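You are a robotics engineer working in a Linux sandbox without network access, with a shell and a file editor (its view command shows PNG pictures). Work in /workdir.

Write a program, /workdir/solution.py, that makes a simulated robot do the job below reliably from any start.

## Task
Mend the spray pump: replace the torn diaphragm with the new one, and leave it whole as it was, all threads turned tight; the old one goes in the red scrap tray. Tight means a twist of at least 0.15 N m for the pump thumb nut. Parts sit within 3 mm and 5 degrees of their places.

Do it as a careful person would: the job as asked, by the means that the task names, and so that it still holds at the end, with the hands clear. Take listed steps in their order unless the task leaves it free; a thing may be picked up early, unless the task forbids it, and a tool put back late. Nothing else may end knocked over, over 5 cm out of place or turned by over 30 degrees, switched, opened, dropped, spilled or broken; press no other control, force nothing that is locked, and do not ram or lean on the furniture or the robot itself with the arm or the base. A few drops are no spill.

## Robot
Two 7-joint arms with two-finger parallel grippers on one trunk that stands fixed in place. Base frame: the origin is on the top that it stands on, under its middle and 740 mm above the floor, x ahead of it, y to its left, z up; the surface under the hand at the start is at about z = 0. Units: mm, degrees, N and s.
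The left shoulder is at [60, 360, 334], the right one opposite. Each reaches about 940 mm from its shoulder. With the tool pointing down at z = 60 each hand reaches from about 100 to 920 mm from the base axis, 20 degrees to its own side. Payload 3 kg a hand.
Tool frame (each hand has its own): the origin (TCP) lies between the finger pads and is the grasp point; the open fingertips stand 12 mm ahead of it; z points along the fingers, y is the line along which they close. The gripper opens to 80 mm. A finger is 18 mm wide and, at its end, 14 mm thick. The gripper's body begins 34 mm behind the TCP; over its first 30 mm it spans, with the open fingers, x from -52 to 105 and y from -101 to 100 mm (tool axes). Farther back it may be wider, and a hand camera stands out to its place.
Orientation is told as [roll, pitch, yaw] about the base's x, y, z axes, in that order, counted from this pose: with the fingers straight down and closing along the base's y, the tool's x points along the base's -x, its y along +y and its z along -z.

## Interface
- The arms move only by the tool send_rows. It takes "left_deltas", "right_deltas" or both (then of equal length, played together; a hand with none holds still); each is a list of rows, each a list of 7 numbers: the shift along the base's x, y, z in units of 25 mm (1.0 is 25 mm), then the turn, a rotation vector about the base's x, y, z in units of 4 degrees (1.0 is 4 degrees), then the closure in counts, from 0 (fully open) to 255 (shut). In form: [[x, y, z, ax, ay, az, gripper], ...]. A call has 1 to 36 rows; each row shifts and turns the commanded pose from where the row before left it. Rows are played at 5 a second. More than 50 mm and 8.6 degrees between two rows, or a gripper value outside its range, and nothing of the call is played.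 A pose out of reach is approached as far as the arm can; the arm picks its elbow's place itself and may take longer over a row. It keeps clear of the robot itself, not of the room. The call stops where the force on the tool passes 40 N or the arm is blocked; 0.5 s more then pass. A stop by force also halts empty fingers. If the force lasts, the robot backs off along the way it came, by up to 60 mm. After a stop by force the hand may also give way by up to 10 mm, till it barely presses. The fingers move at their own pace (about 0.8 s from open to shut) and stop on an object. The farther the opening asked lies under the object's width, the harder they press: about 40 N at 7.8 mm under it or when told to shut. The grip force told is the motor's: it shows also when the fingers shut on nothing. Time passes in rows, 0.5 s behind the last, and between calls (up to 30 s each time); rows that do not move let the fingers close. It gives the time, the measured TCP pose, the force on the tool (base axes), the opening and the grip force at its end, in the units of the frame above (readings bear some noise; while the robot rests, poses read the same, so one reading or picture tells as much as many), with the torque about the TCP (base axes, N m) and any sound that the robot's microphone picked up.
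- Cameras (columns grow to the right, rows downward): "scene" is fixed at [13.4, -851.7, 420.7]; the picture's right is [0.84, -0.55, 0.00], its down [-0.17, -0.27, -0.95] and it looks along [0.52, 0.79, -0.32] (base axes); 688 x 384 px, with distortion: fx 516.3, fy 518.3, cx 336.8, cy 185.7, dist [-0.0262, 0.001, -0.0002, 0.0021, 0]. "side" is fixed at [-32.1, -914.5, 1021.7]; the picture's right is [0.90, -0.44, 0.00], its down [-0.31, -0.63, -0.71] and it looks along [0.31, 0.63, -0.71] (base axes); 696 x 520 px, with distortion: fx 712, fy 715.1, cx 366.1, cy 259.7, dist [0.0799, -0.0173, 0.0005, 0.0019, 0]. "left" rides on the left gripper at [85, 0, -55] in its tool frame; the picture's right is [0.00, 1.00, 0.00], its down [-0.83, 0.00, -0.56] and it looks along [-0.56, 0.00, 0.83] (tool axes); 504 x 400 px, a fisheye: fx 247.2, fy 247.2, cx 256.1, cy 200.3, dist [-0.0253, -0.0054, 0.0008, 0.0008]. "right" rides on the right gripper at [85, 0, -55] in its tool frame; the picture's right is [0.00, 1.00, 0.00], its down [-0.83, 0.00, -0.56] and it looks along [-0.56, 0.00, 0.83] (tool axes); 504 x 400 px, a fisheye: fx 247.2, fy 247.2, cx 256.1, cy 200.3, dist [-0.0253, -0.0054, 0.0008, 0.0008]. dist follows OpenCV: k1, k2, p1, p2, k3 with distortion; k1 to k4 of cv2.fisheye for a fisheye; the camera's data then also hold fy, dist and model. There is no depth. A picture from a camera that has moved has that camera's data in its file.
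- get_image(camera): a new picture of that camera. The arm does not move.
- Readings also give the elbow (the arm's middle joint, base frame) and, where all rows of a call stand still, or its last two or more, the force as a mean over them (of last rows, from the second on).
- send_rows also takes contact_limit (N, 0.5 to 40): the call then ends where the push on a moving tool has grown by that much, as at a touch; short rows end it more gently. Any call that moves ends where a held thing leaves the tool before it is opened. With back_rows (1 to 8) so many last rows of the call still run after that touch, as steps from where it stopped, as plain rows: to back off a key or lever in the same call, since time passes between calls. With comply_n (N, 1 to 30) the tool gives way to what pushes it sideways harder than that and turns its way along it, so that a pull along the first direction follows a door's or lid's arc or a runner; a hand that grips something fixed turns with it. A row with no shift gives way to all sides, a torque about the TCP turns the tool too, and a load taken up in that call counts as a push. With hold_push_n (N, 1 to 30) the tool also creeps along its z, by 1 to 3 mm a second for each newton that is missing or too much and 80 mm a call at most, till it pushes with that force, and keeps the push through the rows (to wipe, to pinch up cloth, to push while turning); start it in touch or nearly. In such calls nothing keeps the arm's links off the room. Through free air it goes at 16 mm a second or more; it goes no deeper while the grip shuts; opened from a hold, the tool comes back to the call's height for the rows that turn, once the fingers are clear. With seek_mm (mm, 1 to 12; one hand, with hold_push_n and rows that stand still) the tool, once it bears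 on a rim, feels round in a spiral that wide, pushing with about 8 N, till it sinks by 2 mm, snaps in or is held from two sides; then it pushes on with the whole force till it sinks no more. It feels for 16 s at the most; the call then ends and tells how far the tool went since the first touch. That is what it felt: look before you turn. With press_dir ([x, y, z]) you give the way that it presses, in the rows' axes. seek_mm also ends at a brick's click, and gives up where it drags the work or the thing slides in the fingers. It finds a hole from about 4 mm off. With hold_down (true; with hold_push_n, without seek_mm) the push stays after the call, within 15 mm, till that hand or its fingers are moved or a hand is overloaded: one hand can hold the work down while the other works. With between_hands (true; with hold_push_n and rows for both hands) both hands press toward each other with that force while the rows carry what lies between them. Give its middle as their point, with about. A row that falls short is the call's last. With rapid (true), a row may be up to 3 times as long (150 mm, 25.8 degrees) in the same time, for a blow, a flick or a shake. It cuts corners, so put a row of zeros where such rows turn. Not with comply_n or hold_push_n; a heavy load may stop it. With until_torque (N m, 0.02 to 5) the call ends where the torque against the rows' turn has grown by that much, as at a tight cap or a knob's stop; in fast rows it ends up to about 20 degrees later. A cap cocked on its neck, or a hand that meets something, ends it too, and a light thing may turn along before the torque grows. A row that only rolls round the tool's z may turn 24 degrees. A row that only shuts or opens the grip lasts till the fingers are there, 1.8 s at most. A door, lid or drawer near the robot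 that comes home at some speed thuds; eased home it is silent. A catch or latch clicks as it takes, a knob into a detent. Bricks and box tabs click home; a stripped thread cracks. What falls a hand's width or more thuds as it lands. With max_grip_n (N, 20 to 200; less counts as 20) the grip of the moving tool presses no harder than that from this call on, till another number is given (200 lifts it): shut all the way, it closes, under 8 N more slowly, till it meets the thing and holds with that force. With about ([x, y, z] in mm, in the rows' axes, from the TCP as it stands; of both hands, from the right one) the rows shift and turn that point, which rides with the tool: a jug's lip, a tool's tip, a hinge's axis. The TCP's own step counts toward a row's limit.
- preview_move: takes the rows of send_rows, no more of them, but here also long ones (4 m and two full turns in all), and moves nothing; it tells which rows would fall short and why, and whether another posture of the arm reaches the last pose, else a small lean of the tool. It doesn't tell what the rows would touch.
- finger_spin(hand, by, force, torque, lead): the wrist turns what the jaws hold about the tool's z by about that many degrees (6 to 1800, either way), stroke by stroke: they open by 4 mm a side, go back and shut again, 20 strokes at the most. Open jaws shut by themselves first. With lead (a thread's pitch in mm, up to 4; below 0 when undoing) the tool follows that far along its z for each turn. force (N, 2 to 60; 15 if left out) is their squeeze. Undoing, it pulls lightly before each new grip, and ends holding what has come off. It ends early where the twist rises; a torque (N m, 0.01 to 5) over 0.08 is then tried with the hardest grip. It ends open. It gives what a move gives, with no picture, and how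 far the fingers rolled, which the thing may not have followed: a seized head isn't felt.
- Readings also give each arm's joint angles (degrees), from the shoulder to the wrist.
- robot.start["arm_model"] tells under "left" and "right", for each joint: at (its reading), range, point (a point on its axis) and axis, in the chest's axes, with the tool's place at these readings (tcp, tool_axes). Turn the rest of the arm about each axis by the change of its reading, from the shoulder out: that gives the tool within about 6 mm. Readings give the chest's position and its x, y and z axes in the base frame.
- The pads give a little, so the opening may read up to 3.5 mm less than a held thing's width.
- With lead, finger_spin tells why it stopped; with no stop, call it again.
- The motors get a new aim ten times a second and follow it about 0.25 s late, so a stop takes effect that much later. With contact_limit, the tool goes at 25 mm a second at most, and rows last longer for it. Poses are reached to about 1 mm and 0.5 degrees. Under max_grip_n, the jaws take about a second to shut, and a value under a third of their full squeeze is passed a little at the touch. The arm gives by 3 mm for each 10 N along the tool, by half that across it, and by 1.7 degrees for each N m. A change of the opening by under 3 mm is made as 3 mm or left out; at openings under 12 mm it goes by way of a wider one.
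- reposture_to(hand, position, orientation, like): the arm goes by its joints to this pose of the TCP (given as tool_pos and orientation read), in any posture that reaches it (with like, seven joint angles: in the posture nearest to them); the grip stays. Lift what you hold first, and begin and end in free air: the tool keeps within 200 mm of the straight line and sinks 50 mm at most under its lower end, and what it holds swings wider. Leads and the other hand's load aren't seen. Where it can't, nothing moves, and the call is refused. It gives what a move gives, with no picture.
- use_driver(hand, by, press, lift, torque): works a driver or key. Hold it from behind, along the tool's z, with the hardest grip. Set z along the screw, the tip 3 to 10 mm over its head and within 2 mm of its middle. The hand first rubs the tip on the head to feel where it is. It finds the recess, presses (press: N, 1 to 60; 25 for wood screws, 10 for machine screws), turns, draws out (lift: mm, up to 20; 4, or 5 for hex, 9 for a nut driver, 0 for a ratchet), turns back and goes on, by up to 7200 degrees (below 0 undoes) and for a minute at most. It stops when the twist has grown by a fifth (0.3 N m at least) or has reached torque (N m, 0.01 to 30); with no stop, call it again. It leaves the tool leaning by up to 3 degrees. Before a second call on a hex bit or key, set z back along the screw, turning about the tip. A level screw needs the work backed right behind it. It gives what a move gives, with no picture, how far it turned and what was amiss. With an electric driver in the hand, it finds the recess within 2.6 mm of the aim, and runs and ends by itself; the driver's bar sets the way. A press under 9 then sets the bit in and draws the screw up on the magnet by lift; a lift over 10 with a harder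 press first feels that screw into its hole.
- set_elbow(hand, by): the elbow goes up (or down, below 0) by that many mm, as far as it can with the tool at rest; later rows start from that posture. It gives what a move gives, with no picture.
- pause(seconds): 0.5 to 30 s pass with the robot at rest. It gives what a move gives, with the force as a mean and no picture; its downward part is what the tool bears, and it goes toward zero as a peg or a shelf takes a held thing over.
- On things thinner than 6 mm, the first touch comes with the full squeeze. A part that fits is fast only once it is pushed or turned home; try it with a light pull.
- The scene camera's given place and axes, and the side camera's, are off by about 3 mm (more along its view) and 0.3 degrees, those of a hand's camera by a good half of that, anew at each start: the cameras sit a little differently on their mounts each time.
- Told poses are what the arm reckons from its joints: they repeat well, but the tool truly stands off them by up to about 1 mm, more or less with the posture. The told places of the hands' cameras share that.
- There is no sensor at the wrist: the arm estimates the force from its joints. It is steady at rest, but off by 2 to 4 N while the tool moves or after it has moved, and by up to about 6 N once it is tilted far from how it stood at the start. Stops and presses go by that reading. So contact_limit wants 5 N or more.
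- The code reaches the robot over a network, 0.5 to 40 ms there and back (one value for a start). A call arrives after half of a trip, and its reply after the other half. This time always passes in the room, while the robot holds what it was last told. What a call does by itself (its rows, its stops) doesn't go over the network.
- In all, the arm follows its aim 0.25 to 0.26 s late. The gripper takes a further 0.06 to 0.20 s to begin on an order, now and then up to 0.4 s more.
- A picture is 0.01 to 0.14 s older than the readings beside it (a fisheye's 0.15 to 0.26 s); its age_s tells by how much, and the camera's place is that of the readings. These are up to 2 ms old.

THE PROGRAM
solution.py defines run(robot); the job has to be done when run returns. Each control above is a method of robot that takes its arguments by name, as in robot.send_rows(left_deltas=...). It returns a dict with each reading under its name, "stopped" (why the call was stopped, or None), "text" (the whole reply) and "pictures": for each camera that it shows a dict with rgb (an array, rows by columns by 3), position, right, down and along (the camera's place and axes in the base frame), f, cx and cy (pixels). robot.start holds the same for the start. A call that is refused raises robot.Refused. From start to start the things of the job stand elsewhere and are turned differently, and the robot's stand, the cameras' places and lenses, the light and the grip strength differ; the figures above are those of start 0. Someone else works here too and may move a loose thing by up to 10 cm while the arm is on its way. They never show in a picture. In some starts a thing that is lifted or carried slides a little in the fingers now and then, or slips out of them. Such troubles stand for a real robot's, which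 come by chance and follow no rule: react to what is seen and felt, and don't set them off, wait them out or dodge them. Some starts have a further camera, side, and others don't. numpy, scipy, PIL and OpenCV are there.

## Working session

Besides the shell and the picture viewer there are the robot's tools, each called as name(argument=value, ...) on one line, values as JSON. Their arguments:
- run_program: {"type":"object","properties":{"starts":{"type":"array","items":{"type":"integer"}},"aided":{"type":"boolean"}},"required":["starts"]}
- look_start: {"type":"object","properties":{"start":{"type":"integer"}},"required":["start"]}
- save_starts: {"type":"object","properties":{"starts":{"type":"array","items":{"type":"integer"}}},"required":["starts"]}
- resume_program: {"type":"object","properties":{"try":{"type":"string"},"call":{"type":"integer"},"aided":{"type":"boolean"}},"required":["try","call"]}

Start 0 reads:
t: 0.0
left_tool_pos: [624.1, 110.8, 323.3]
left_orientation: [-0.1, 0.0, -0.1]
left_ft_force: [0.0, 0.0, 0.0]
left_ft_torque: [0.0, 0.0, 0.0]
left_opening: 80.0
left_grip_force: 0.0
left_joint angles: [19.8, 12.3, 4.3, 103.9, -0.9, 63.9, 24.3]
left_elbow: [197.0, 304.0, 625.2]
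right_tool_pos: [600.9, -358.7, 310.4]
right_orientation: [0.0, 0.0, -0.1]
right_ft_force: [0.0, 0.0, 0.0]
right_ft_torque: [0.0, 0.0, 0.0]
right_opening: 80.0
right_grip_force: 0.0
right_joint angles: [1.1, 0.1, -0.9, 121.7, 0.0, 58.2, 0.2]
right_elbow: [142.9, -360.0, 649.8]
chest position: [-0.2, 0.1, 334.0]
chest axes: [[1.0, -0.0004, 0.0], [0.0004, 1.0, 0.0], [0.0, 0.0, 1.0]]
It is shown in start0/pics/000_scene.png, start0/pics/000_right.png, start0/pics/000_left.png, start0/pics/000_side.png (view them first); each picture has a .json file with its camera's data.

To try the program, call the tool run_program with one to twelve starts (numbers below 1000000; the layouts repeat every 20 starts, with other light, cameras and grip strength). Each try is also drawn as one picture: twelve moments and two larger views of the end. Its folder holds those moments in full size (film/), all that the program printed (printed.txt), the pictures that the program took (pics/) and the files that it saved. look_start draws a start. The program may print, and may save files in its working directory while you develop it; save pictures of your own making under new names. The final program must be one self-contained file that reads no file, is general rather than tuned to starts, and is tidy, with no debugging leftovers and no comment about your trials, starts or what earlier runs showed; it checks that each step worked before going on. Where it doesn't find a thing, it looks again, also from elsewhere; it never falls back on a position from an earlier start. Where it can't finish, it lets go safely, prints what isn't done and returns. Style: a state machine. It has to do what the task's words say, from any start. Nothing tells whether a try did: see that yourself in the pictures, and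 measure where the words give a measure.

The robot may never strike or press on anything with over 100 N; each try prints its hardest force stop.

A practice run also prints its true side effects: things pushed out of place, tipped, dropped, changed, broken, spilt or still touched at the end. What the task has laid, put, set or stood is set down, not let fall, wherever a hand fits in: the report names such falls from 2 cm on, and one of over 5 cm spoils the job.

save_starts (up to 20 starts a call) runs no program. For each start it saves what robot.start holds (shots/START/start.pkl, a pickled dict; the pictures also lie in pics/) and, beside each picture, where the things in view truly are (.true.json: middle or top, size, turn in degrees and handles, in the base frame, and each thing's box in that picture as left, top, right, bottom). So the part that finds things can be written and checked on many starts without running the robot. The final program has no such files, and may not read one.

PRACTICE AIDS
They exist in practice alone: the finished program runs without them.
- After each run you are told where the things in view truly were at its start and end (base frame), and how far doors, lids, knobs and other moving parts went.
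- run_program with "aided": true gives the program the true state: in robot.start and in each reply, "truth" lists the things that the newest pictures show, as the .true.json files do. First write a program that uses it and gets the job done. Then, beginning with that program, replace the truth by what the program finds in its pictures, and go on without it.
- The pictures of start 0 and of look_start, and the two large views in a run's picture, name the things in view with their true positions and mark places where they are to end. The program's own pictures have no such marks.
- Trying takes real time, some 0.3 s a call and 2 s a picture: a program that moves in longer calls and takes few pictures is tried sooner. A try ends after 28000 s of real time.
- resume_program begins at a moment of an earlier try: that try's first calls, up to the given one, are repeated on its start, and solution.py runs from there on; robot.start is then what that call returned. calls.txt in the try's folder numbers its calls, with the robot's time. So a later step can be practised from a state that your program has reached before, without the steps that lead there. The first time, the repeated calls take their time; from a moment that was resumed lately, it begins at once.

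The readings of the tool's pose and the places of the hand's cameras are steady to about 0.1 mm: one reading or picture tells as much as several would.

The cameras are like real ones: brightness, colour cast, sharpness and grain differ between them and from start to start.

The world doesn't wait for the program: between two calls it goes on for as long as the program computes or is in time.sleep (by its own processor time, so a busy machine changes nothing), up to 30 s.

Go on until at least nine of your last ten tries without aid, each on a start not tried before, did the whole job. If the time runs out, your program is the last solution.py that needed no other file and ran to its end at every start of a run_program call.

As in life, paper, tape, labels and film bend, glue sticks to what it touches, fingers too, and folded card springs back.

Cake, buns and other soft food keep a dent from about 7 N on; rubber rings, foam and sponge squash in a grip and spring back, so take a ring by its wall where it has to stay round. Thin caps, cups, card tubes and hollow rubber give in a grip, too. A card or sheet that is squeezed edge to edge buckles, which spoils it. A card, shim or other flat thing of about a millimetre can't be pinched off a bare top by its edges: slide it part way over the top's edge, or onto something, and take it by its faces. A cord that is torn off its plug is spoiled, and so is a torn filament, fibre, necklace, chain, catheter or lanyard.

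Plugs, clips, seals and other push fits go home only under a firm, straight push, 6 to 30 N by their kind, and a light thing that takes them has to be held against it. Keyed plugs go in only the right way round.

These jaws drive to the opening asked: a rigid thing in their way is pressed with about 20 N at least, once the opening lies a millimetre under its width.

```bash
cd /workdir; ls -laR . | head -50; for f in start0/pics/*.json; do echo $f; cat $f; echo; done; nproc; free -g; python3 -c "import cv2, numpy, scipy; print(cv2.__version__, numpy.__version__, scipy.__version__)"; python3 --version
```

```text
.:
total 16
drwxr-xr-x  4 agent agent 4096 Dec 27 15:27 .
drwxr-xr-x 22 root  root  4096 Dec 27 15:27 ..
drwxr-xr-x  2 agent agent 4096 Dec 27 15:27 pics
drwxr-xr-x  3 agent agent 4096 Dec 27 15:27 start0

./pics:
total 8
drwxr-xr-x 2 agent agent 4096 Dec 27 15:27 .
drwxr-xr-x 4 agent agent 4096 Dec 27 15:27 ..

./start0:
total 12
drwxr-xr-x 3 agent agent 4096 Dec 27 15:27 .
drwxr-xr-x 4 agent agent 4096 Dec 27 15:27 ..
drwxr-xr-x 2 agent agent 4096 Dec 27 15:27 pics

./start0/pics:
total 1228
drwxr-xr-x 2 agent agent   4096 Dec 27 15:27 .
drwxr-xr-x 3 agent agent   4096 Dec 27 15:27 ..
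-rw-r--r-- 1 agent agent    270 Jan  1  1970 000_left.json
-rw-r--r-- 1 agent agent 202932 Jan  1  1970 000_left.png
-rw-r--r-- 1 agent agent    270 Jan  1  1970 000_right.json
-rw-r--r-- 1 agent agent 248095 Jan  1  1970 000_right.png
-rw-r--r-- 1 agent agent    272 Jan  1  1970 000_scene.json
-rw-r--r-- 1 agent agent 331619 Jan  1  1970 000_scene.png
-rw-r--r-- 1 agent agent    275 Jan  1  1970 000_side.json
-rw-r--r-- 1 agent agent 444778 Jan  1  1970 000_side.png
start0/pics/000_left.json
{"position": [539.5, 112.5, 377.9], "right": [0.001, 1.0, -0.0003], "down": [0.8266, -0.0007, 0.5627], "along": [0.5627, -0.0008, -0.8266], "f": 247.2, "cx": 256.1, "cy": 200.3, "fy": 247.2, "dist": [-0.0253, -0.0054, 0.0008, 0.0008], "model": "fisheye", "age_s": 0.214}
start0/pics/000_right.json
{"position": [515.0, -358.2, 364.8], "right": [0.0001, 1.0, 0.0004], "down": [0.8263, -0.0002, 0.5633], "along": [0.5633, 0.0002, -0.8263], "f": 247.2, "cx": 256.1, "cy": 200.3, "fy": 247.2, "dist": [-0.0253, -0.0054, 0.0008, 0.0008], "model": "fisheye", "age_s": 0.261}
start0/pics/000_scene.json
{"position": [13.4, -851.7, 420.7], "right": [0.8371, -0.547, 0.0], "down": [-0.1749, -0.2676, -0.9475], "along": [0.5183, 0.7932, -0.3197], "f": 516.3, "cx": 336.8, "cy": 185.7, "fy": 518.3, "dist": [-0.0262, 0.001, -0.0002, 0.0021, 0], "model": "radial", "age_s": 0.021}
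start0/pics/000_side.json
{"position": [-32.1, -914.5, 1021.7], "right": [0.8963, -0.4434, 0.0], "down": [-0.3141, -0.6349, -0.7059], "along": [0.3129, 0.6327, -0.7084], "f": 712.0, "cx": 366.1, "cy": 259.7, "fy": 715.1, "dist": [0.0799, -0.0173, 0.0005, 0.0019, 0], "model": "radial", "age_s": 0.034}
2
               total        used        free      shared  buff/cache   available
Mem:               3           0           3           0           0           3
Swap:              0           0           0
4.12.0 2.3.5 1.16.1
Python 3.13.15
```

View /workdir/start0/pics/000_scene.png

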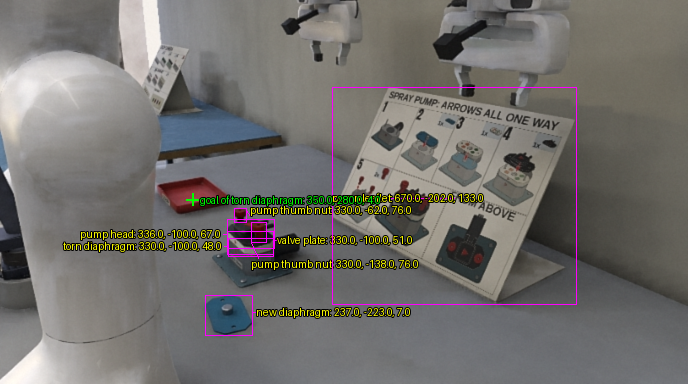

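View /workdir/start0/pics/000_side.png

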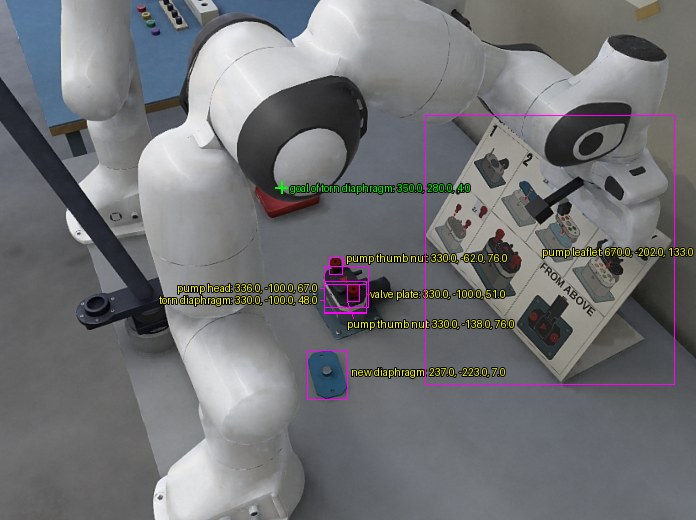

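View /workdir/start0/pics/000_left.png

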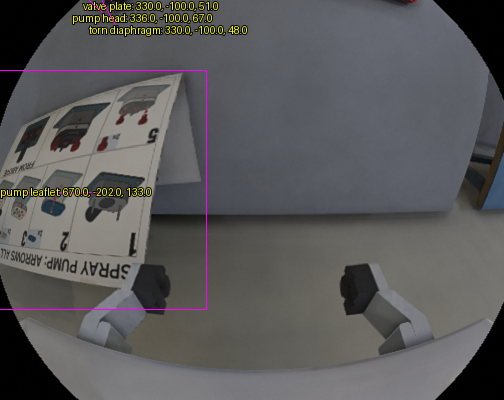

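View /workdir/start0/pics/000_right.png

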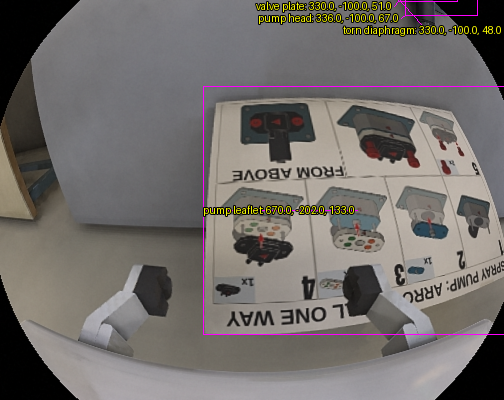

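save_starts(starts=[0,1,2,3,4,5,6,7,8,9,10,11,12,13,14,15,16,17,18,19])

```text
shots/0: start.pkl, pics/000_scene.true.json, pics/000_right.true.json, pics/000_left.true.json, pics/000_side.true.json
shots/1: start.pkl, pics/000_scene.true.json, pics/000_right.true.json, pics/000_left.true.json, pics/000_side.true.json
shots/2: start.pkl, pics/000_scene.true.json, pics/000_right.true.json, pics/000_left.true.json, pics/000_side.true.json
shots/3: start.pkl, pics/000_scene.true.json, pics/000_right.true.json, pics/000_left.true.json, pics/000_side.true.json
shots/4: start.pkl, pics/000_scene.true.json, pics/000_right.true.json, pics/000_left.true.json, pics/000_side.true.json
shots/5: start.pkl, pics/000_scene.true.json, pics/000_right.true.json, pics/000_left.true.json, pics/000_side.true.json
shots/6: start.pkl, pics/000_scene.true.json, pics/000_right.true.json, pics/000_left.true.json, pics/000_side.true.json
shots/7: start.pkl, pics/000_scene.true.json, pics/000_right.true.json, pics/000_left.true.json, pics/000_side.true.json
shots/8: start.pkl, pics/000_scene.true.json, pics/000_right.true.json, pics/000_left.true.json, pics/000_side.true.json
shots/9: start.pkl, pics/000_scene.true.json, pics/000_right.true.json, pics/000_left.true.json, pics/000_side.true.json
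shots/10: start.pkl, pics/000_scene.true.json, pics/000_right.true.json, pics/000_left.true.json, pics/000_side.true.json
shots/11: start.pkl, pics/000_scene.true.json, pics/000_right.true.json, pics/000_left.true.json, pics/000_side.true.json
shots/12: start.pkl, pics/000_scene.true.json, pics/000_right.true.json, pics/000_left.true.json, pics/000_side.true.json
shots/13: start.pkl, pics/000_scene.true.json, pics/000_right.true.json, pics/000_left.true.json, pics/000_side.true.json
shots/14: start.pkl, pics/000_scene.true.json, pics/000_right.true.json, pics/000_left.true.json, pics/000_side.true.json
shots/15: start.pkl, pics/000_scene.true.json, pics/000_right.true.json, pics/000_left.true.json, pics/000_side.true.json
shots/16: start.pkl, pics/000_scene.true.json, pics/000_right.true.json, pics/000_left.true.json, pics/000_side.true.json
shots/17: start.pkl, pics/000_scene.true.json, pics/000_right.true.json, pics/000_left.true.json, pics/000_side.true.json
shots/18: start.pkl, pics/000_scene.true.json, pics/000_right.true.json, pics/000_left.true.json, pics/000_side.true.json
shots/19: start.pkl, pics/000_scene.true.json, pics/000_right.true.json, pics/000_left.true.json, pics/000_side.true.json
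```

```bash
cd /workdir; ls -R shots | head -40; cat shots/0/pics/*scene.true.json
```

```text
shots:
0
1
10
11
12
13
14
15
16
17
18
19
2
3
4
5
6
7
8
9

shots/0:
pics
start.pkl

shots/0/pics:
000_left.json
000_left.png
000_left.true.json
000_right.json
000_right.png
000_right.true.json
000_scene.json
000_scene.png
000_scene.true.json
000_side.json
000_side.png
000_side.true.json

{"time_s": 0.0, "things": [{"name": "new diaphragm", "centre": [237.0, -223.0, 7.0], "size": [98.0, 54.0, 13.0], "yaw": -100.0, "tilt": 0, "foot_top_z": [0.0, 13.0], "box": [205, 295, 252, 335]}, {"name": "valve plate", "centre": [330.0, -100.0, 51.0], "size": [98.0, 54.0, 12.0], "yaw": -90.0, "tilt": 0, "foot_top_z": [45.0, 57.0], "box": [227, 231, 273, 254]}, {"name": "pump head", "centre": [336.0, -100.0, 67.0], "size": [98.0, 67.0, 20.0], "yaw": -90.0, "tilt": 0, "foot_top_z": [57.0, 77.0], "box": [227, 219, 274, 248]}, {"name": "pump thumb nut", "centre": [330.0, -62.0, 76.0], "size": [22.0, 22.0, 27.0], "yaw": -90.0, "tilt": 0, "foot_top_z": [63.0, 90.0], "box": [234, 208, 246, 222]}, {"name": "pump thumb nut", "centre": [330.0, -138.0, 76.0], "size": [22.0, 22.0, 27.0], "yaw": -90.0, "tilt": 0, "foot_top_z": [63.0, 90.0], "box": [251, 222, 266, 242]}, {"name": "torn diaphragm", "centre": [330.0, -100.0, 48.0], "size": [98.0, 54.0, 13.0], "yaw": -90.0, "tilt": 0, "foot_top_z": [42.0, 55.0], "box": [228, 238, 273, 256]}, {"name": "red scrap tray", "top": [350.0, 280.0, 4.0], "size": [160.0, 110.0], "yaw": -90.0}, {"name": "pump leaflet", "centre": [670.0, -202.0, 133.0], "size": [420.0, 193.0, 265.0], "yaw": -87.0, "tilt": 0, "foot_top_z": [0.0, 265.0], "box": [332, 87, 576, 304]}]}
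```

```bash
cd /workdir; cat > t0.py <<'E'
import json,pickle,glob,numpy as np,cv2
for s in range(20):
    d=pickle.load(open(f'shots/{s}/start.pkl','rb'))
    if s==0:
        for k,v in d.items():
            if k!='pictures': print(k,v)
        print({k:{a:(b if a!='rgb' else b.shape) for a,b in v.items()} for k,v in d['pictures'].items()})
    seen={}
    for f in glob.glob(f'shots/{s}/pics/*.true.json'):
        for t in json.load(open(f))['things']:
            key=(t['name'],tuple(t.get('centre',t.get('top'))))
            seen[key]=t
    print('---',s,list(d['pictures']),d['left_tool_pos'],d['right_tool_pos'],d['pictures']['scene']['position'],d['pictures']['scene']['rgb'].shape)
    for k,t in sorted(seen.items()): print('   ',k,t['size'],t['yaw'])
E
python3 t0.py
```

```text
stopped None
text t: 0.0
left_tool_pos: [624.1, 110.8, 323.3]
left_orientation: [-0.1, 0.0, -0.1]
left_ft_force: [0.0, 0.0, 0.0]
left_ft_torque: [0.0, 0.0, 0.0]
left_opening: 80.0
left_grip_force: 0.0
left_joint angles: [19.8, 12.3, 4.3, 103.9, -0.9, 63.9, 24.3]
left_elbow: [197.0, 304.0, 625.2]
right_tool_pos: [600.9, -358.7, 310.4]
right_orientation: [0.0, 0.0, -0.1]
right_ft_force: [0.0, 0.0, 0.0]
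right_ft_torque: [0.0, 0.0, 0.0]
right_opening: 80.0
right_grip_force: 0.0
right_joint angles: [1.1, 0.1, -0.9, 121.7, 0.0, 58.2, 0.2]
right_elbow: [142.9, -360.0, 649.8]
chest position: [-0.2, 0.1, 334.0]
chest axes: [[1.0, -0.0004, 0.0], [0.0004, 1.0, 0.0], [0.0, 0.0, 1.0]]
t 0.0
left_tool_pos [624.1, 110.8, 323.3]
left_orientation [-0.1, 0.0, -0.1]
left_ft_force [0.0, 0.0, 0.0]
left_ft_torque [0.0, 0.0, 0.0]
left_opening 80.0
left_grip_force 0.0
left_joint angles [19.8, 12.3, 4.3, 103.9, -0.9, 63.9, 24.3]
left_elbow [197.0, 304.0, 625.2]
right_tool_pos [600.9, -358.7, 310.4]
right_orientation [0.0, 0.0, -0.1]
right_ft_force [0.0, 0.0, 0.0]
right_ft_torque [0.0, 0.0, 0.0]
right_opening 80.0
right_grip_force 0.0
right_joint angles [1.1, 0.1, -0.9, 121.7, 0.0, 58.2, 0.2]
right_elbow [142.9, -360.0, 649.8]
chest position [-0.2, 0.1, 334.0]
chest axes [[1.0, -0.0004, 0.0], [0.0004, 1.0, 0.0], [0.0, 0.0, 1.0]]
arm_model {'left': {'at': [19.77, 12.26, 4.34, 103.9, -0.94, 63.89, 24.35], 'range': [[-164.0, 164.0], [-99.0, 99.0], [-164.0, 164.0], [6.0, 174.0], [-164.0, 164.0], [-33.0, 179.0], [-209.0, 119.0]], 'point': [[60.0, 360.0, 0.0], [60.0, 360.0, 0.0], [123.1, 337.3, 308.8], [196.7, 304.2, 291.4], [544.2, 147.8, 196.4], [544.2, 147.8, 196.4], [624.2, 111.3, 89.3]], 'axis': [[0.0, 0.0, -1.0], [0.3383, 0.9411, 0.0], [-0.1998, 0.0718, -0.9772], [0.4069, 0.9133, -0.0161], [-0.8172, 0.3718, 0.4403], [0.4135, 0.9105, -0.0013], [0.0008, 0.0011, 1.0]], 'slides': [False, False, False, False, False, False, False], 'tcp': [624.1, 111.2, -10.7], 'tool_axes': [[-1.0, 0.0014, 0.0008], [0.0014, 1.0, -0.0011], [-0.0008, -0.0011, -1.0]]}, 'right': {'at': [1.05, 0.1, -0.89, 121.7, -0.01, 58.21, 0.23], 'range': [[-164.0, 164.0], [-99.0, 99.0], [-164.0, 164.0], [6.0, 174.0], [-164.0, 164.0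], [-33.0, 179.0], [-209.0, 119.0]], 'point': [[60.0, -360.0, 0.0], [60.0, -360.0, 0.0], [60.5, -360.0, 316.0], [143.0, -359.8, 315.9], [512.9, -358.7, 183.7], [512.9, -358.7, 183.7], [600.9, -358.5, 76.7]], 'axis': [[0.0, 0.0, 1.0], [-0.0184, 0.9998, 0.0], [0.0017, 0.0, 1.0], [-0.0029, 1.0, 0.0], [0.8499, 0.0024, -0.5269], [-0.003, 1.0, -0.0002], [-0.0002, -0.0002, -1.0]], 'slides': [False, False, False, False, False, False, False], 'tcp': [600.8, -358.5, -23.3], 'tool_axes': [[-1.0, 0.001, 0.0002], [0.001, 1.0, -0.0002], [-0.0002, -0.0002, -1.0]]}}
{'scene': {'position': array([  13.4, -851.7,  420.7]), 'right': array([ 0.8371, -0.547 ,  0.    ]), 'down': array([-0.1749, -0.2676, -0.9475]), 'along': array([ 0.5183,  0.7932, -0.3197]), 'f': 516.3, 'cx': 336.8, 'cy': 185.7, 'fy': 518.3, 'dist': array([-0.0262,  0.001 , -0.0002,  0.0021,  0.    ]), 'model': 'radial', 'age_s': 0.021, 'rgb': (384, 688, 3)}, 'right': {'position': array([ 515. , -358.2,  364.8]), 'right': array([1.e-04, 1.e+00, 4.e-04]), 'down': array([ 8.263e-01, -2.000e-04,  5.633e-01]), 'along': array([ 5.633e-01,  2.000e-04, -8.263e-01]), 'f': 247.2, 'cx': 256.1, 'cy': 200.3, 'fy': 247.2, 'dist': array([-0.0253, -0.0054,  0.0008,  0.0008]), 'model': 'fisheye', 'age_s': 0.261, 'rgb': (400, 504, 3)}, 'left': {'position': array([539.5, 112.5, 377.9]), 'right': array([ 1.e-03,  1.e+00, -3.e-04]), 'down': array([ 8.266e-01, -7.000e-04,  5.627e-01]), 'along': array([ 5.627e-01, -8.000e-04, -8.266e-01]), 'f': 247.2, 'cx': 256.1, 'cy': 200.3, 'fy': 247.2, 'dist': array([-0.0253, -0.0054,  0.0008,  0.0008]), 'model': 'fisheye', 'age_s': 0.214, 'rgb': (400, 504, 3)}, 'side': {'position': array([ -32.1, -914.5, 1021.7]), 'right': array([ 0.8963, -0.4434,  0.    ]), 'down': array([-0.3141, -0.6349, -0.7059]), 'along':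 array([ 0.3129,  0.6327, -0.7084]), 'f': 712.0, 'cx': 366.1, 'cy': 259.7, 'fy': 715.1, 'dist': array([ 0.0799, -0.0173,  0.0005,  0.0019,  0.    ]), 'model': 'radial', 'age_s': 0.034, 'rgb': (520, 696, 3)}}
--- 0 ['scene', 'right', 'left', 'side'] [624.1, 110.8, 323.3] [600.9, -358.7, 310.4] [  13.4 -851.7  420.7] (384, 688, 3)
    ('new diaphragm', (237.0, -223.0, 7.0)) [98.0, 54.0, 13.0] -100.0
    ('pump head', (336.0, -100.0, 67.0)) [98.0, 67.0, 20.0] -90.0
    ('pump leaflet', (670.0, -202.0, 133.0)) [420.0, 193.0, 265.0] -87.0
    ('pump thumb nut', (330.0, -138.0, 76.0)) [22.0, 22.0, 27.0] -90.0
    ('pump thumb nut', (330.0, -62.0, 76.0)) [22.0, 22.0, 27.0] -90.0
    ('red scrap tray', (350.0, 280.0, 4.0)) [160.0, 110.0] -90.0
    ('torn diaphragm', (330.0, -100.0, 48.0)) [98.0, 54.0, 13.0] -90.0
    ('valve plate', (330.0, -100.0, 51.0)) [98.0, 54.0, 12.0] -90.0
--- 1 ['scene', 'right', 'left', 'side'] [554.2, 78.7, 327.4] [584.5, -345.0, 288.1] [175.8 841.1 519.2] (384, 688, 3)
    ('new diaphragm', (283.0, -249.0, 7.0)) [98.0, 54.0, 13.0] -80.0
    ('pump head', (337.0, -100.0, 67.0)) [98.0, 67.0, 20.0] -90.0
    ('pump leaflet', (615.0, -119.0, 133.0)) [420.0, 193.0, 265.0] -103.0
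    ('pump thumb nut', (330.0, -138.0, 76.0)) [22.0, 22.0, 27.0] -90.0
    ('pump thumb nut', (330.0, -62.0, 76.0)) [22.0, 22.0, 27.0] -90.0
    ('red scrap tray', (350.0, 280.0, 4.0)) [160.0, 110.0] -90.0
    ('scrap tray', (350.0, 280.0, 11.0)) [170.0, 120.0, 22.0] -90.0
    ('torn diaphragm', (330.0, -100.0, 48.0)) [98.0, 54.0, 13.0] -90.0
    ('valve plate', (330.0, -100.0, 51.0)) [98.0, 54.0, 12.0] -90.0
--- 2 ['scene', 'right', 'left', 'side'] [537.2, 287.3, 361.5] [536.1, -238.2, 320.6] [  -61.6 -1093.3   457.7] (384, 688, 3)
    ('new diaphragm', (213.0, -217.0, 7.0)) [98.0, 54.0, 13.0] 85.0
    ('pump head', (337.0, 0.0, 67.0)) [98.0, 67.0, 20.0] -90.0
    ('pump leaflet', (697.0, 55.0, 133.0)) [420.0, 193.0, 265.0] -86.0
    ('pump thumb nut', (330.0, -38.0, 76.0)) [22.0, 22.0, 27.0] -90.0
    ('pump thumb nut', (330.0, 38.0, 76.0)) [22.0, 22.0, 27.0] -90.0
    ('red scrap tray', (350.0, 380.0, 4.0)) [160.0, 110.0] -90.0
    ('scrap tray', (350.0, 380.0, 11.0)) [170.0, 120.0, 22.0] -90.0
    ('torn diaphragm', (330.0, 0.0, 48.0)) [98.0, 54.0, 13.0] -90.0
    ('valve plate', (330.0, 0.0, 51.0)) [98.0, 54.0, 12.0] -90.0
--- 3 ['scene', 'right', 'left', 'side'] [591.4, -110.2, 266.4] [411.5, -511.4, 340.1] [-106.3  -17.8  887.6] (384, 688, 3)
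    ('new diaphragm', (250.0, -388.0, 7.0)) [98.0, 54.0, 13.0] 64.0
    ('pump head', (237.0, -150.0, 67.0)) [98.0, 67.0, 20.0] -90.0
    ('pump leaflet', (477.0, -38.0, 133.0)) [420.0, 193.0, 265.0] -95.0
    ('pump thumb nut', (230.0, -188.0, 76.0)) [22.0, 22.0, 27.0] -90.0
    ('pump thumb nut', (230.0, -112.0, 76.0)) [22.0, 22.0, 27.0] -90.0
    ('red scrap tray', (250.0, 230.0, 4.0)) [160.0, 110.0] -90.0
    ('torn diaphragm', (230.0, -150.0, 48.0)) [98.0, 54.0, 13.0] -90.0
    ('valve plate', (230.0, -150.0, 51.0)) [98.0, 54.0, 12.0] -90.0
--- 4 ['scene', 'right', 'left', 'side'] [590.3, 39.6, 333.0] [457.8, -456.5, 346.7] [ -193.2 -1158.2   515.3] (384, 688, 3)
    ('new diaphragm', (317.0, -338.0, 7.0)) [98.0, 54.0, 13.0] 128.0
    ('pump head', (286.0, -150.0, 67.0)) [98.0, 67.0, 20.0] -90.0
    ('pump leaflet', (535.0, -223.0, 133.0)) [420.0, 193.0, 265.0] -88.0
    ('pump thumb nut', (280.0, -188.0, 76.0)) [22.0, 22.0, 27.0] -90.0
    ('pump thumb nut', (280.0, -112.0, 76.0)) [22.0, 22.0, 27.0] -90.0
    ('red scrap tray', (300.0, 230.0, 4.0)) [160.0, 110.0] -90.0
    ('torn diaphragm', (280.0, -150.0, 48.0)) [98.0, 54.0, 13.0] -90.0
    ('valve plate', (280.0, -150.0, 51.0)) [98.0, 54.0, 12.0] -90.0
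--- 5 ['scene', 'right', 'left', 'side'] [653.9, 154.6, 360.5] [447.8, -356.3, 356.6] [   6.5 -778.2  513.5] (384, 688, 3)
    ('new diaphragm', (264.0, -322.0, 7.0)) [98.0, 54.0, 13.0] -71.0
    ('pump head', (337.0, -100.0, 67.0)) [98.0, 67.0, 20.0] -90.0
    ('pump leaflet', (609.0, -45.0, 133.0)) [420.0, 193.0, 265.0] -92.0
    ('pump thumb nut', (330.0, -138.0, 76.0)) [22.0, 22.0, 27.0] -90.0
    ('pump thumb nut', (330.0, -62.0, 76.0)) [22.0, 22.0, 27.0] -90.0
    ('red scrap tray', (350.0, 280.0, 4.0)) [160.0, 110.0] -90.0
    ('torn diaphragm', (330.0, -100.0, 48.0)) [98.0, 54.0, 13.0] -90.0
    ('valve plate', (330.0, -100.0, 51.0)) [98.0, 54.0, 12.0] -90.0
--- 6 ['scene', 'right', 'left', 'side'] [553.3, 86.2, 331.4] [540.4, -361.9, 289.1] [  34.7 1200.4  405.9] (384, 688, 3)
    ('new diaphragm', (282.0, -297.0, 7.0)) [98.0, 54.0, 13.0] 52.0
    ('pump head', (337.0, -100.0, 67.0)) [98.0, 67.0, 20.0] -90.0
    ('pump leaflet', (569.0, -177.0, 133.0)) [420.0, 193.0, 265.0] -100.0
    ('pump thumb nut', (330.0, -138.0, 76.0)) [22.0, 22.0, 27.0] -90.0
    ('pump thumb nut', (330.0, -62.0, 76.0)) [22.0, 22.0, 27.0] -90.0
    ('red scrap tray', (350.0, 280.0, 4.0)) [160.0, 110.0] -90.0
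    ('scrap tray', (350.0, 280.0, 11.0)) [170.0, 120.0, 22.0] -90.0
    ('torn diaphragm', (330.0, -100.0, 48.0)) [98.0, 54.0, 13.0] -90.0
    ('valve plate', (330.0, -100.0, 51.0)) [98.0, 54.0, 12.0] -90.0
--- 7 ['scene', 'right', 'left', 'side'] [576.1, 47.3, 310.2] [430.8, -374.7, 352.2] [245.9 835.3 440. ] (384, 688, 3)
    ('new diaphragm', (295.0, -321.0, 7.0)) [98.0, 54.0, 13.0] 141.0
    ('pump head', (237.0, -100.0, 67.0)) [98.0, 67.0, 20.0] -90.0
    ('pump leaflet', (543.0, 3.0, 133.0)) [420.0, 193.0, 265.0] -92.0
    ('pump thumb nut', (230.0, -138.0, 76.0)) [22.0, 22.0, 27.0] -90.0
    ('pump thumb nut', (230.0, -62.0, 76.0)) [22.0, 22.0, 27.0] -90.0
    ('red scrap tray', (250.0, 280.0, 4.0)) [160.0, 110.0] -90.0
    ('torn diaphragm', (230.0, -100.0, 48.0)) [98.0, 54.0, 13.0] -90.0
    ('valve plate', (230.0, -100.0, 51.0)) [98.0, 54.0, 12.0] -90.0
--- 8 ['scene', 'right', 'left', 'side'] [555.4, -71.4, 269.0] [435.4, -467.8, 268.8] [ -11.3 -889.8  487.4] (384, 688, 3)
    ('new diaphragm', (246.0, -440.0, 7.0)) [98.0, 54.0, 13.0] -169.0
    ('pump head', (337.0, -200.0, 67.0)) [98.0, 67.0, 20.0] -90.0
    ('pump leaflet', (545.0, -218.0, 133.0)) [420.0, 193.0, 265.0] -98.0
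    ('pump thumb nut', (330.0, -238.0, 76.0)) [22.0, 22.0, 27.0] -90.0
    ('pump thumb nut', (330.0, -162.0, 76.0)) [22.0, 22.0, 27.0] -90.0
    ('red scrap tray', (350.0, 180.0, 4.0)) [160.0, 110.0] -90.0
    ('scrap tray', (350.0, 180.0, 11.0)) [170.0, 120.0, 22.0] -90.0
    ('torn diaphragm', (330.0, -200.0, 48.0)) [98.0, 54.0, 13.0] -90.0
    ('valve plate', (330.0, -200.0, 51.0)) [98.0, 54.0, 12.0] -90.0
--- 9 ['scene', 'right', 'left', 'side'] [484.4, 28.9, 374.5] [473.5, -450.4, 335.6] [318.6 881.5 342.9] (384, 688, 3)
    ('new diaphragm', (253.0, -253.0, 7.0)) [98.0, 54.0, 13.0] 64.0
    ('pump head', (236.0, -100.0, 67.0)) [98.0, 67.0, 20.0] -90.0
    ('pump leaflet', (559.0, 17.0, 133.0)) [420.0, 193.0, 265.0] -88.0
    ('pump thumb nut', (230.0, -138.0, 76.0)) [22.0, 22.0, 27.0] -90.0
    ('pump thumb nut', (230.0, -62.0, 76.0)) [22.0, 22.0, 27.0] -90.0
    ('red scrap tray', (250.0, 280.0, 4.0)) [160.0, 110.0] -90.0
    ('torn diaphragm', (230.0, -100.0, 48.0)) [98.0, 54.0, 13.0] -90.0
    ('valve plate', (230.0, -100.0, 51.0)) [98.0, 54.0, 12.0] -90.0
--- 10 ['scene', 'right', 'left', 'side'] [551.7, 94.5, 287.5] [518.2, -345.1, 365.0] [122.6 859.9 443.3] (384, 688, 3)
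    ('new diaphragm', (261.0, -253.0, 7.0)) [98.0, 54.0, 13.0] 69.0
    ('pump head', (337.0, -100.0, 67.0)) [98.0, 67.0, 20.0] -90.0
    ('pump leaflet', (646.0, -200.0, 133.0)) [420.0, 193.0, 265.0] -97.0
    ('pump thumb nut', (330.0, -138.0, 76.0)) [22.0, 22.0, 27.0] -90.0
    ('pump thumb nut', (330.0, -62.0, 76.0)) [22.0, 22.0, 27.0] -90.0
    ('red scrap tray', (350.0, 280.0, 4.0)) [160.0, 110.0] -90.0
    ('scrap tray', (350.0, 280.0, 11.0)) [170.0, 120.0, 22.0] -90.0
    ('torn diaphragm', (330.0, -100.0, 48.0)) [98.0, 54.0, 13.0] -90.0
    ('valve plate', (330.0, -100.0, 51.0)) [98.0, 54.0, 12.0] -90.0
--- 11 ['scene', 'right', 'left', 'side'] [557.9, -48.2, 334.7] [453.5, -495.8, 319.9] [318.8 764.9 496.1] (384, 688, 3)
    ('new diaphragm', (314.0, -284.0, 7.0)) [98.0, 54.0, 13.0] 157.0
    ('pump head', (237.0, -150.0, 67.0)) [98.0, 67.0, 20.0] -90.0
    ('pump leaflet', (572.0, -144.0, 133.0)) [420.0, 193.0, 265.0] -91.0
    ('pump thumb nut', (230.0, -188.0, 76.0)) [22.0, 22.0, 27.0] -90.0
    ('pump thumb nut', (230.0, -112.0, 76.0)) [22.0, 22.0, 27.0] -90.0
    ('red scrap tray', (250.0, 230.0, 4.0)) [160.0, 110.0] -90.0
    ('torn diaphragm', (230.0, -150.0, 48.0)) [98.0, 54.0, 13.0] -90.0
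    ('valve plate', (230.0, -150.0, 51.0)) [98.0, 54.0, 12.0] -90.0
--- 12 ['scene', 'right', 'left', 'side'] [641.2, 8.5, 327.6] [531.1, -413.6, 312.9] [610.5 807.6 409.6] (384, 688, 3)
    ('new diaphragm', (205.0, -279.0, 7.0)) [98.0, 54.0, 13.0] -120.0
    ('pump head', (237.0, -100.0, 67.0)) [98.0, 67.0, 20.0] -90.0
    ('pump leaflet', (550.0, -34.0, 133.0)) [420.0, 193.0, 265.0] -99.0
    ('pump thumb nut', (230.0, -138.0, 76.0)) [22.0, 22.0, 27.0] -90.0
    ('pump thumb nut', (230.0, -62.0, 76.0)) [22.0, 22.0, 27.0] -90.0
    ('red scrap tray', (250.0, 280.0, 4.0)) [160.0, 110.0] -90.0
    ('torn diaphragm', (230.0, -100.0, 48.0)) [98.0, 54.0, 13.0] -90.0
    ('valve plate', (230.0, -100.0, 51.0)) [98.0, 54.0, 12.0] -90.0
--- 13 ['scene', 'right', 'left', 'side'] [556.8, 49.6, 327.4] [390.5, -356.2, 318.4] [   28.4 -1337.7   377.6] (384, 688, 3)
    ('new diaphragm', (165.0, -236.0, 7.0)) [98.0, 54.0, 13.0] -114.0
    ('pump head', (287.0, -150.0, 67.0)) [98.0, 67.0, 20.0] -90.0
    ('pump leaflet', (579.0, -274.0, 133.0)) [420.0, 193.0, 265.0] -71.0
    ('pump thumb nut', (280.0, -188.0, 76.0)) [22.0, 22.0, 27.0] -90.0
    ('pump thumb nut', (280.0, -112.0, 76.0)) [22.0, 22.0, 27.0] -90.0
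    ('red scrap tray', (300.0, 230.0, 4.0)) [160.0, 110.0] -90.0
    ('torn diaphragm', (280.0, -150.0, 48.0)) [98.0, 54.0, 13.0] -90.0
    ('valve plate', (280.0, -150.0, 51.0)) [98.0, 54.0, 12.0] -90.0
--- 14 ['scene', 'right', 'left', 'side'] [678.0, 155.9, 340.2] [565.2, -374.8, 364.0] [ 316.9 -880.2  493.5] (384, 688, 3)
    ('new diaphragm', (273.0, -246.0, 7.0)) [98.0, 54.0, 13.0] -92.0
    ('pump head', (237.0, -100.0, 67.0)) [98.0, 67.0, 20.0] -90.0
    ('pump leaflet', (481.0, 0.0, 133.0)) [420.0, 193.0, 265.0] -101.0
    ('pump thumb nut', (230.0, -138.0, 76.0)) [22.0, 22.0, 27.0] -90.0
    ('pump thumb nut', (230.0, -62.0, 76.0)) [22.0, 22.0, 27.0] -90.0
    ('red scrap tray', (250.0, 280.0, 4.0)) [160.0, 110.0] -90.0
    ('torn diaphragm', (230.0, -100.0, 48.0)) [98.0, 54.0, 13.0] -90.0
    ('valve plate', (230.0, -100.0, 51.0)) [98.0, 54.0, 12.0] -90.0
--- 15 ['scene', 'right', 'left', 'side'] [591.8, 134.6, 338.2] [522.8, -344.3, 290.6] [   64.6 -1134.4   607.1] (384, 688, 3)
    ('new diaphragm', (346.0, -269.0, 7.0)) [98.0, 54.0, 13.0] -128.0
    ('pump head', (236.0, -100.0, 67.0)) [98.0, 67.0, 20.0] -90.0
    ('pump leaflet', (539.0, -100.0, 133.0)) [420.0, 193.0, 265.0] -82.0
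    ('pump thumb nut', (230.0, -138.0, 76.0)) [22.0, 22.0, 27.0] -90.0
    ('pump thumb nut', (230.0, -62.0, 76.0)) [22.0, 22.0, 27.0] -90.0
    ('red scrap tray', (250.0, 280.0, 4.0)) [160.0, 110.0] -90.0
    ('torn diaphragm', (230.0, -100.0, 48.0)) [98.0, 54.0, 13.0] -90.0
    ('valve plate', (230.0, -100.0, 51.0)) [98.0, 54.0, 12.0] -90.0
--- 16 ['scene', 'right', 'left', 'side'] [591.3, 6.7, 289.2] [551.8, -421.5, 328.3] [ 513.9 -873.8  533.1] (384, 688, 3)
    ('new diaphragm', (402.0, -250.0, 7.0)) [98.0, 54.0, 13.0] -148.0
    ('pump head', (287.0, -150.0, 67.0)) [98.0, 67.0, 20.0] -90.0
    ('pump leaflet', (588.0, -193.0, 133.0)) [420.0, 193.0, 265.0] -92.0
    ('pump thumb nut', (280.0, -188.0, 76.0)) [22.0, 22.0, 27.0] -90.0
    ('pump thumb nut', (280.0, -112.0, 76.0)) [22.0, 22.0, 27.0] -90.0
    ('red scrap tray', (300.0, 230.0, 4.0)) [160.0, 110.0] -90.0
    ('torn diaphragm', (280.0, -150.0, 48.0)) [98.0, 54.0, 13.0] -90.0
    ('valve plate', (280.0, -150.0, 51.0)) [98.0, 54.0, 12.0] -90.0
--- 17 ['scene', 'right', 'left', 'side'] [561.5, -16.5, 326.6] [436.2, -510.5, 369.6] [ -60.1 -925.9  370.9] (384, 688, 3)
    ('new diaphragm', (287.0, -358.0, 7.0)) [98.0, 54.0, 13.0] 44.0
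    ('pump head', (336.0, -200.0, 67.0)) [98.0, 67.0, 20.0] -90.0
    ('pump leaflet', (639.0, -113.0, 133.0)) [420.0, 193.0, 265.0] -90.0
    ('pump thumb nut', (330.0, -238.0, 76.0)) [22.0, 22.0, 27.0] -90.0
    ('pump thumb nut', (330.0, -162.0, 76.0)) [22.0, 22.0, 27.0] -90.0
    ('red scrap tray', (350.0, 180.0, 4.0)) [160.0, 110.0] -90.0
    ('scrap tray', (350.0, 180.0, 11.0)) [170.0, 120.0, 22.0] -90.0
    ('torn diaphragm', (330.0, -200.0, 48.0)) [98.0, 54.0, 13.0] -90.0
    ('valve plate', (330.0, -200.0, 51.0)) [98.0, 54.0, 12.0] -90.0
--- 18 ['scene', 'right', 'left', 'side'] [639.3, 118.8, 268.4] [493.2, -342.2, 361.6] [ 202.6 -806.8  500.7] (384, 688, 3)
    ('new diaphragm', (294.0, -244.0, 7.0)) [98.0, 54.0, 13.0] -70.0
    ('pump head', (237.0, -100.0, 67.0)) [98.0, 67.0, 20.0] -90.0
    ('pump leaflet', (560.0, -155.0, 133.0)) [420.0, 193.0, 265.0] -75.0
    ('pump thumb nut', (230.0, -138.0, 76.0)) [22.0, 22.0, 27.0] -90.0
    ('pump thumb nut', (230.0, -62.0, 76.0)) [22.0, 22.0, 27.0] -90.0
    ('red scrap tray', (250.0, 280.0, 4.0)) [160.0, 110.0] -90.0
    ('torn diaphragm', (230.0, -100.0, 48.0)) [98.0, 54.0, 13.0] -90.0
    ('valve plate', (230.0, -100.0, 51.0)) [98.0, 54.0, 12.0] -90.0
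--- 19 ['scene', 'right', 'left', 'side'] [513.3, 216.6, 344.1] [500.3, -229.1, 276.2] [  31.3 -731.3  532.2] (384, 688, 3)
    ('new diaphragm', (430.0, -296.0, 7.0)) [98.0, 54.0, 13.0] -152.0
    ('pump head', (286.0, -50.0, 67.0)) [98.0, 67.0, 20.0] -90.0
    ('pump leaflet', (656.0, -10.0, 133.0)) [420.0, 193.0, 265.0] -91.0
    ('pump thumb nut', (280.0, -88.0, 76.0)) [22.0, 22.0, 27.0] -90.0
    ('pump thumb nut', (280.0, -12.0, 76.0)) [22.0, 22.0, 27.0] -90.0
    ('red scrap tray', (300.0, 330.0, 4.0)) [160.0, 110.0] -90.0
    ('scrap tray', (300.0, 330.0, 11.0)) [170.0, 120.0, 22.0] -90.0
    ('torn diaphragm', (280.0, -50.0, 48.0)) [98.0, 54.0, 13.0] -90.0
    ('valve plate', (280.0, -50.0, 51.0)) [98.0, 54.0, 12.0] -90.0
```

```bash
cd /workdir; mkdir -p v; cat > t1.py <<'E'
import cv2,numpy as np
for cam in ['scene','side']:
  for part in range(2):
    ims=[]
    for s in range(part*10,part*10+10):
        im=cv2.imread(f'shots/{s}/pics/000_{cam}.png')
        im=cv2.resize(im,(516,288 if cam=='scene' else 386),interpolation=cv2.INTER_AREA)
        cv2.putText(im,str(s),(5,20),0,0.7,(0,255,255),2)
        ims.append(im)
    ims+= [np.zeros_like(ims[0])]*2
    cv2.imwrite(f'v/{cam}{part}.png',np.vstack([np.hstack(ims[i*3:i*3+3]) for i in range(4)]))
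E
python3 t1.py
```

```text
(no output)
```

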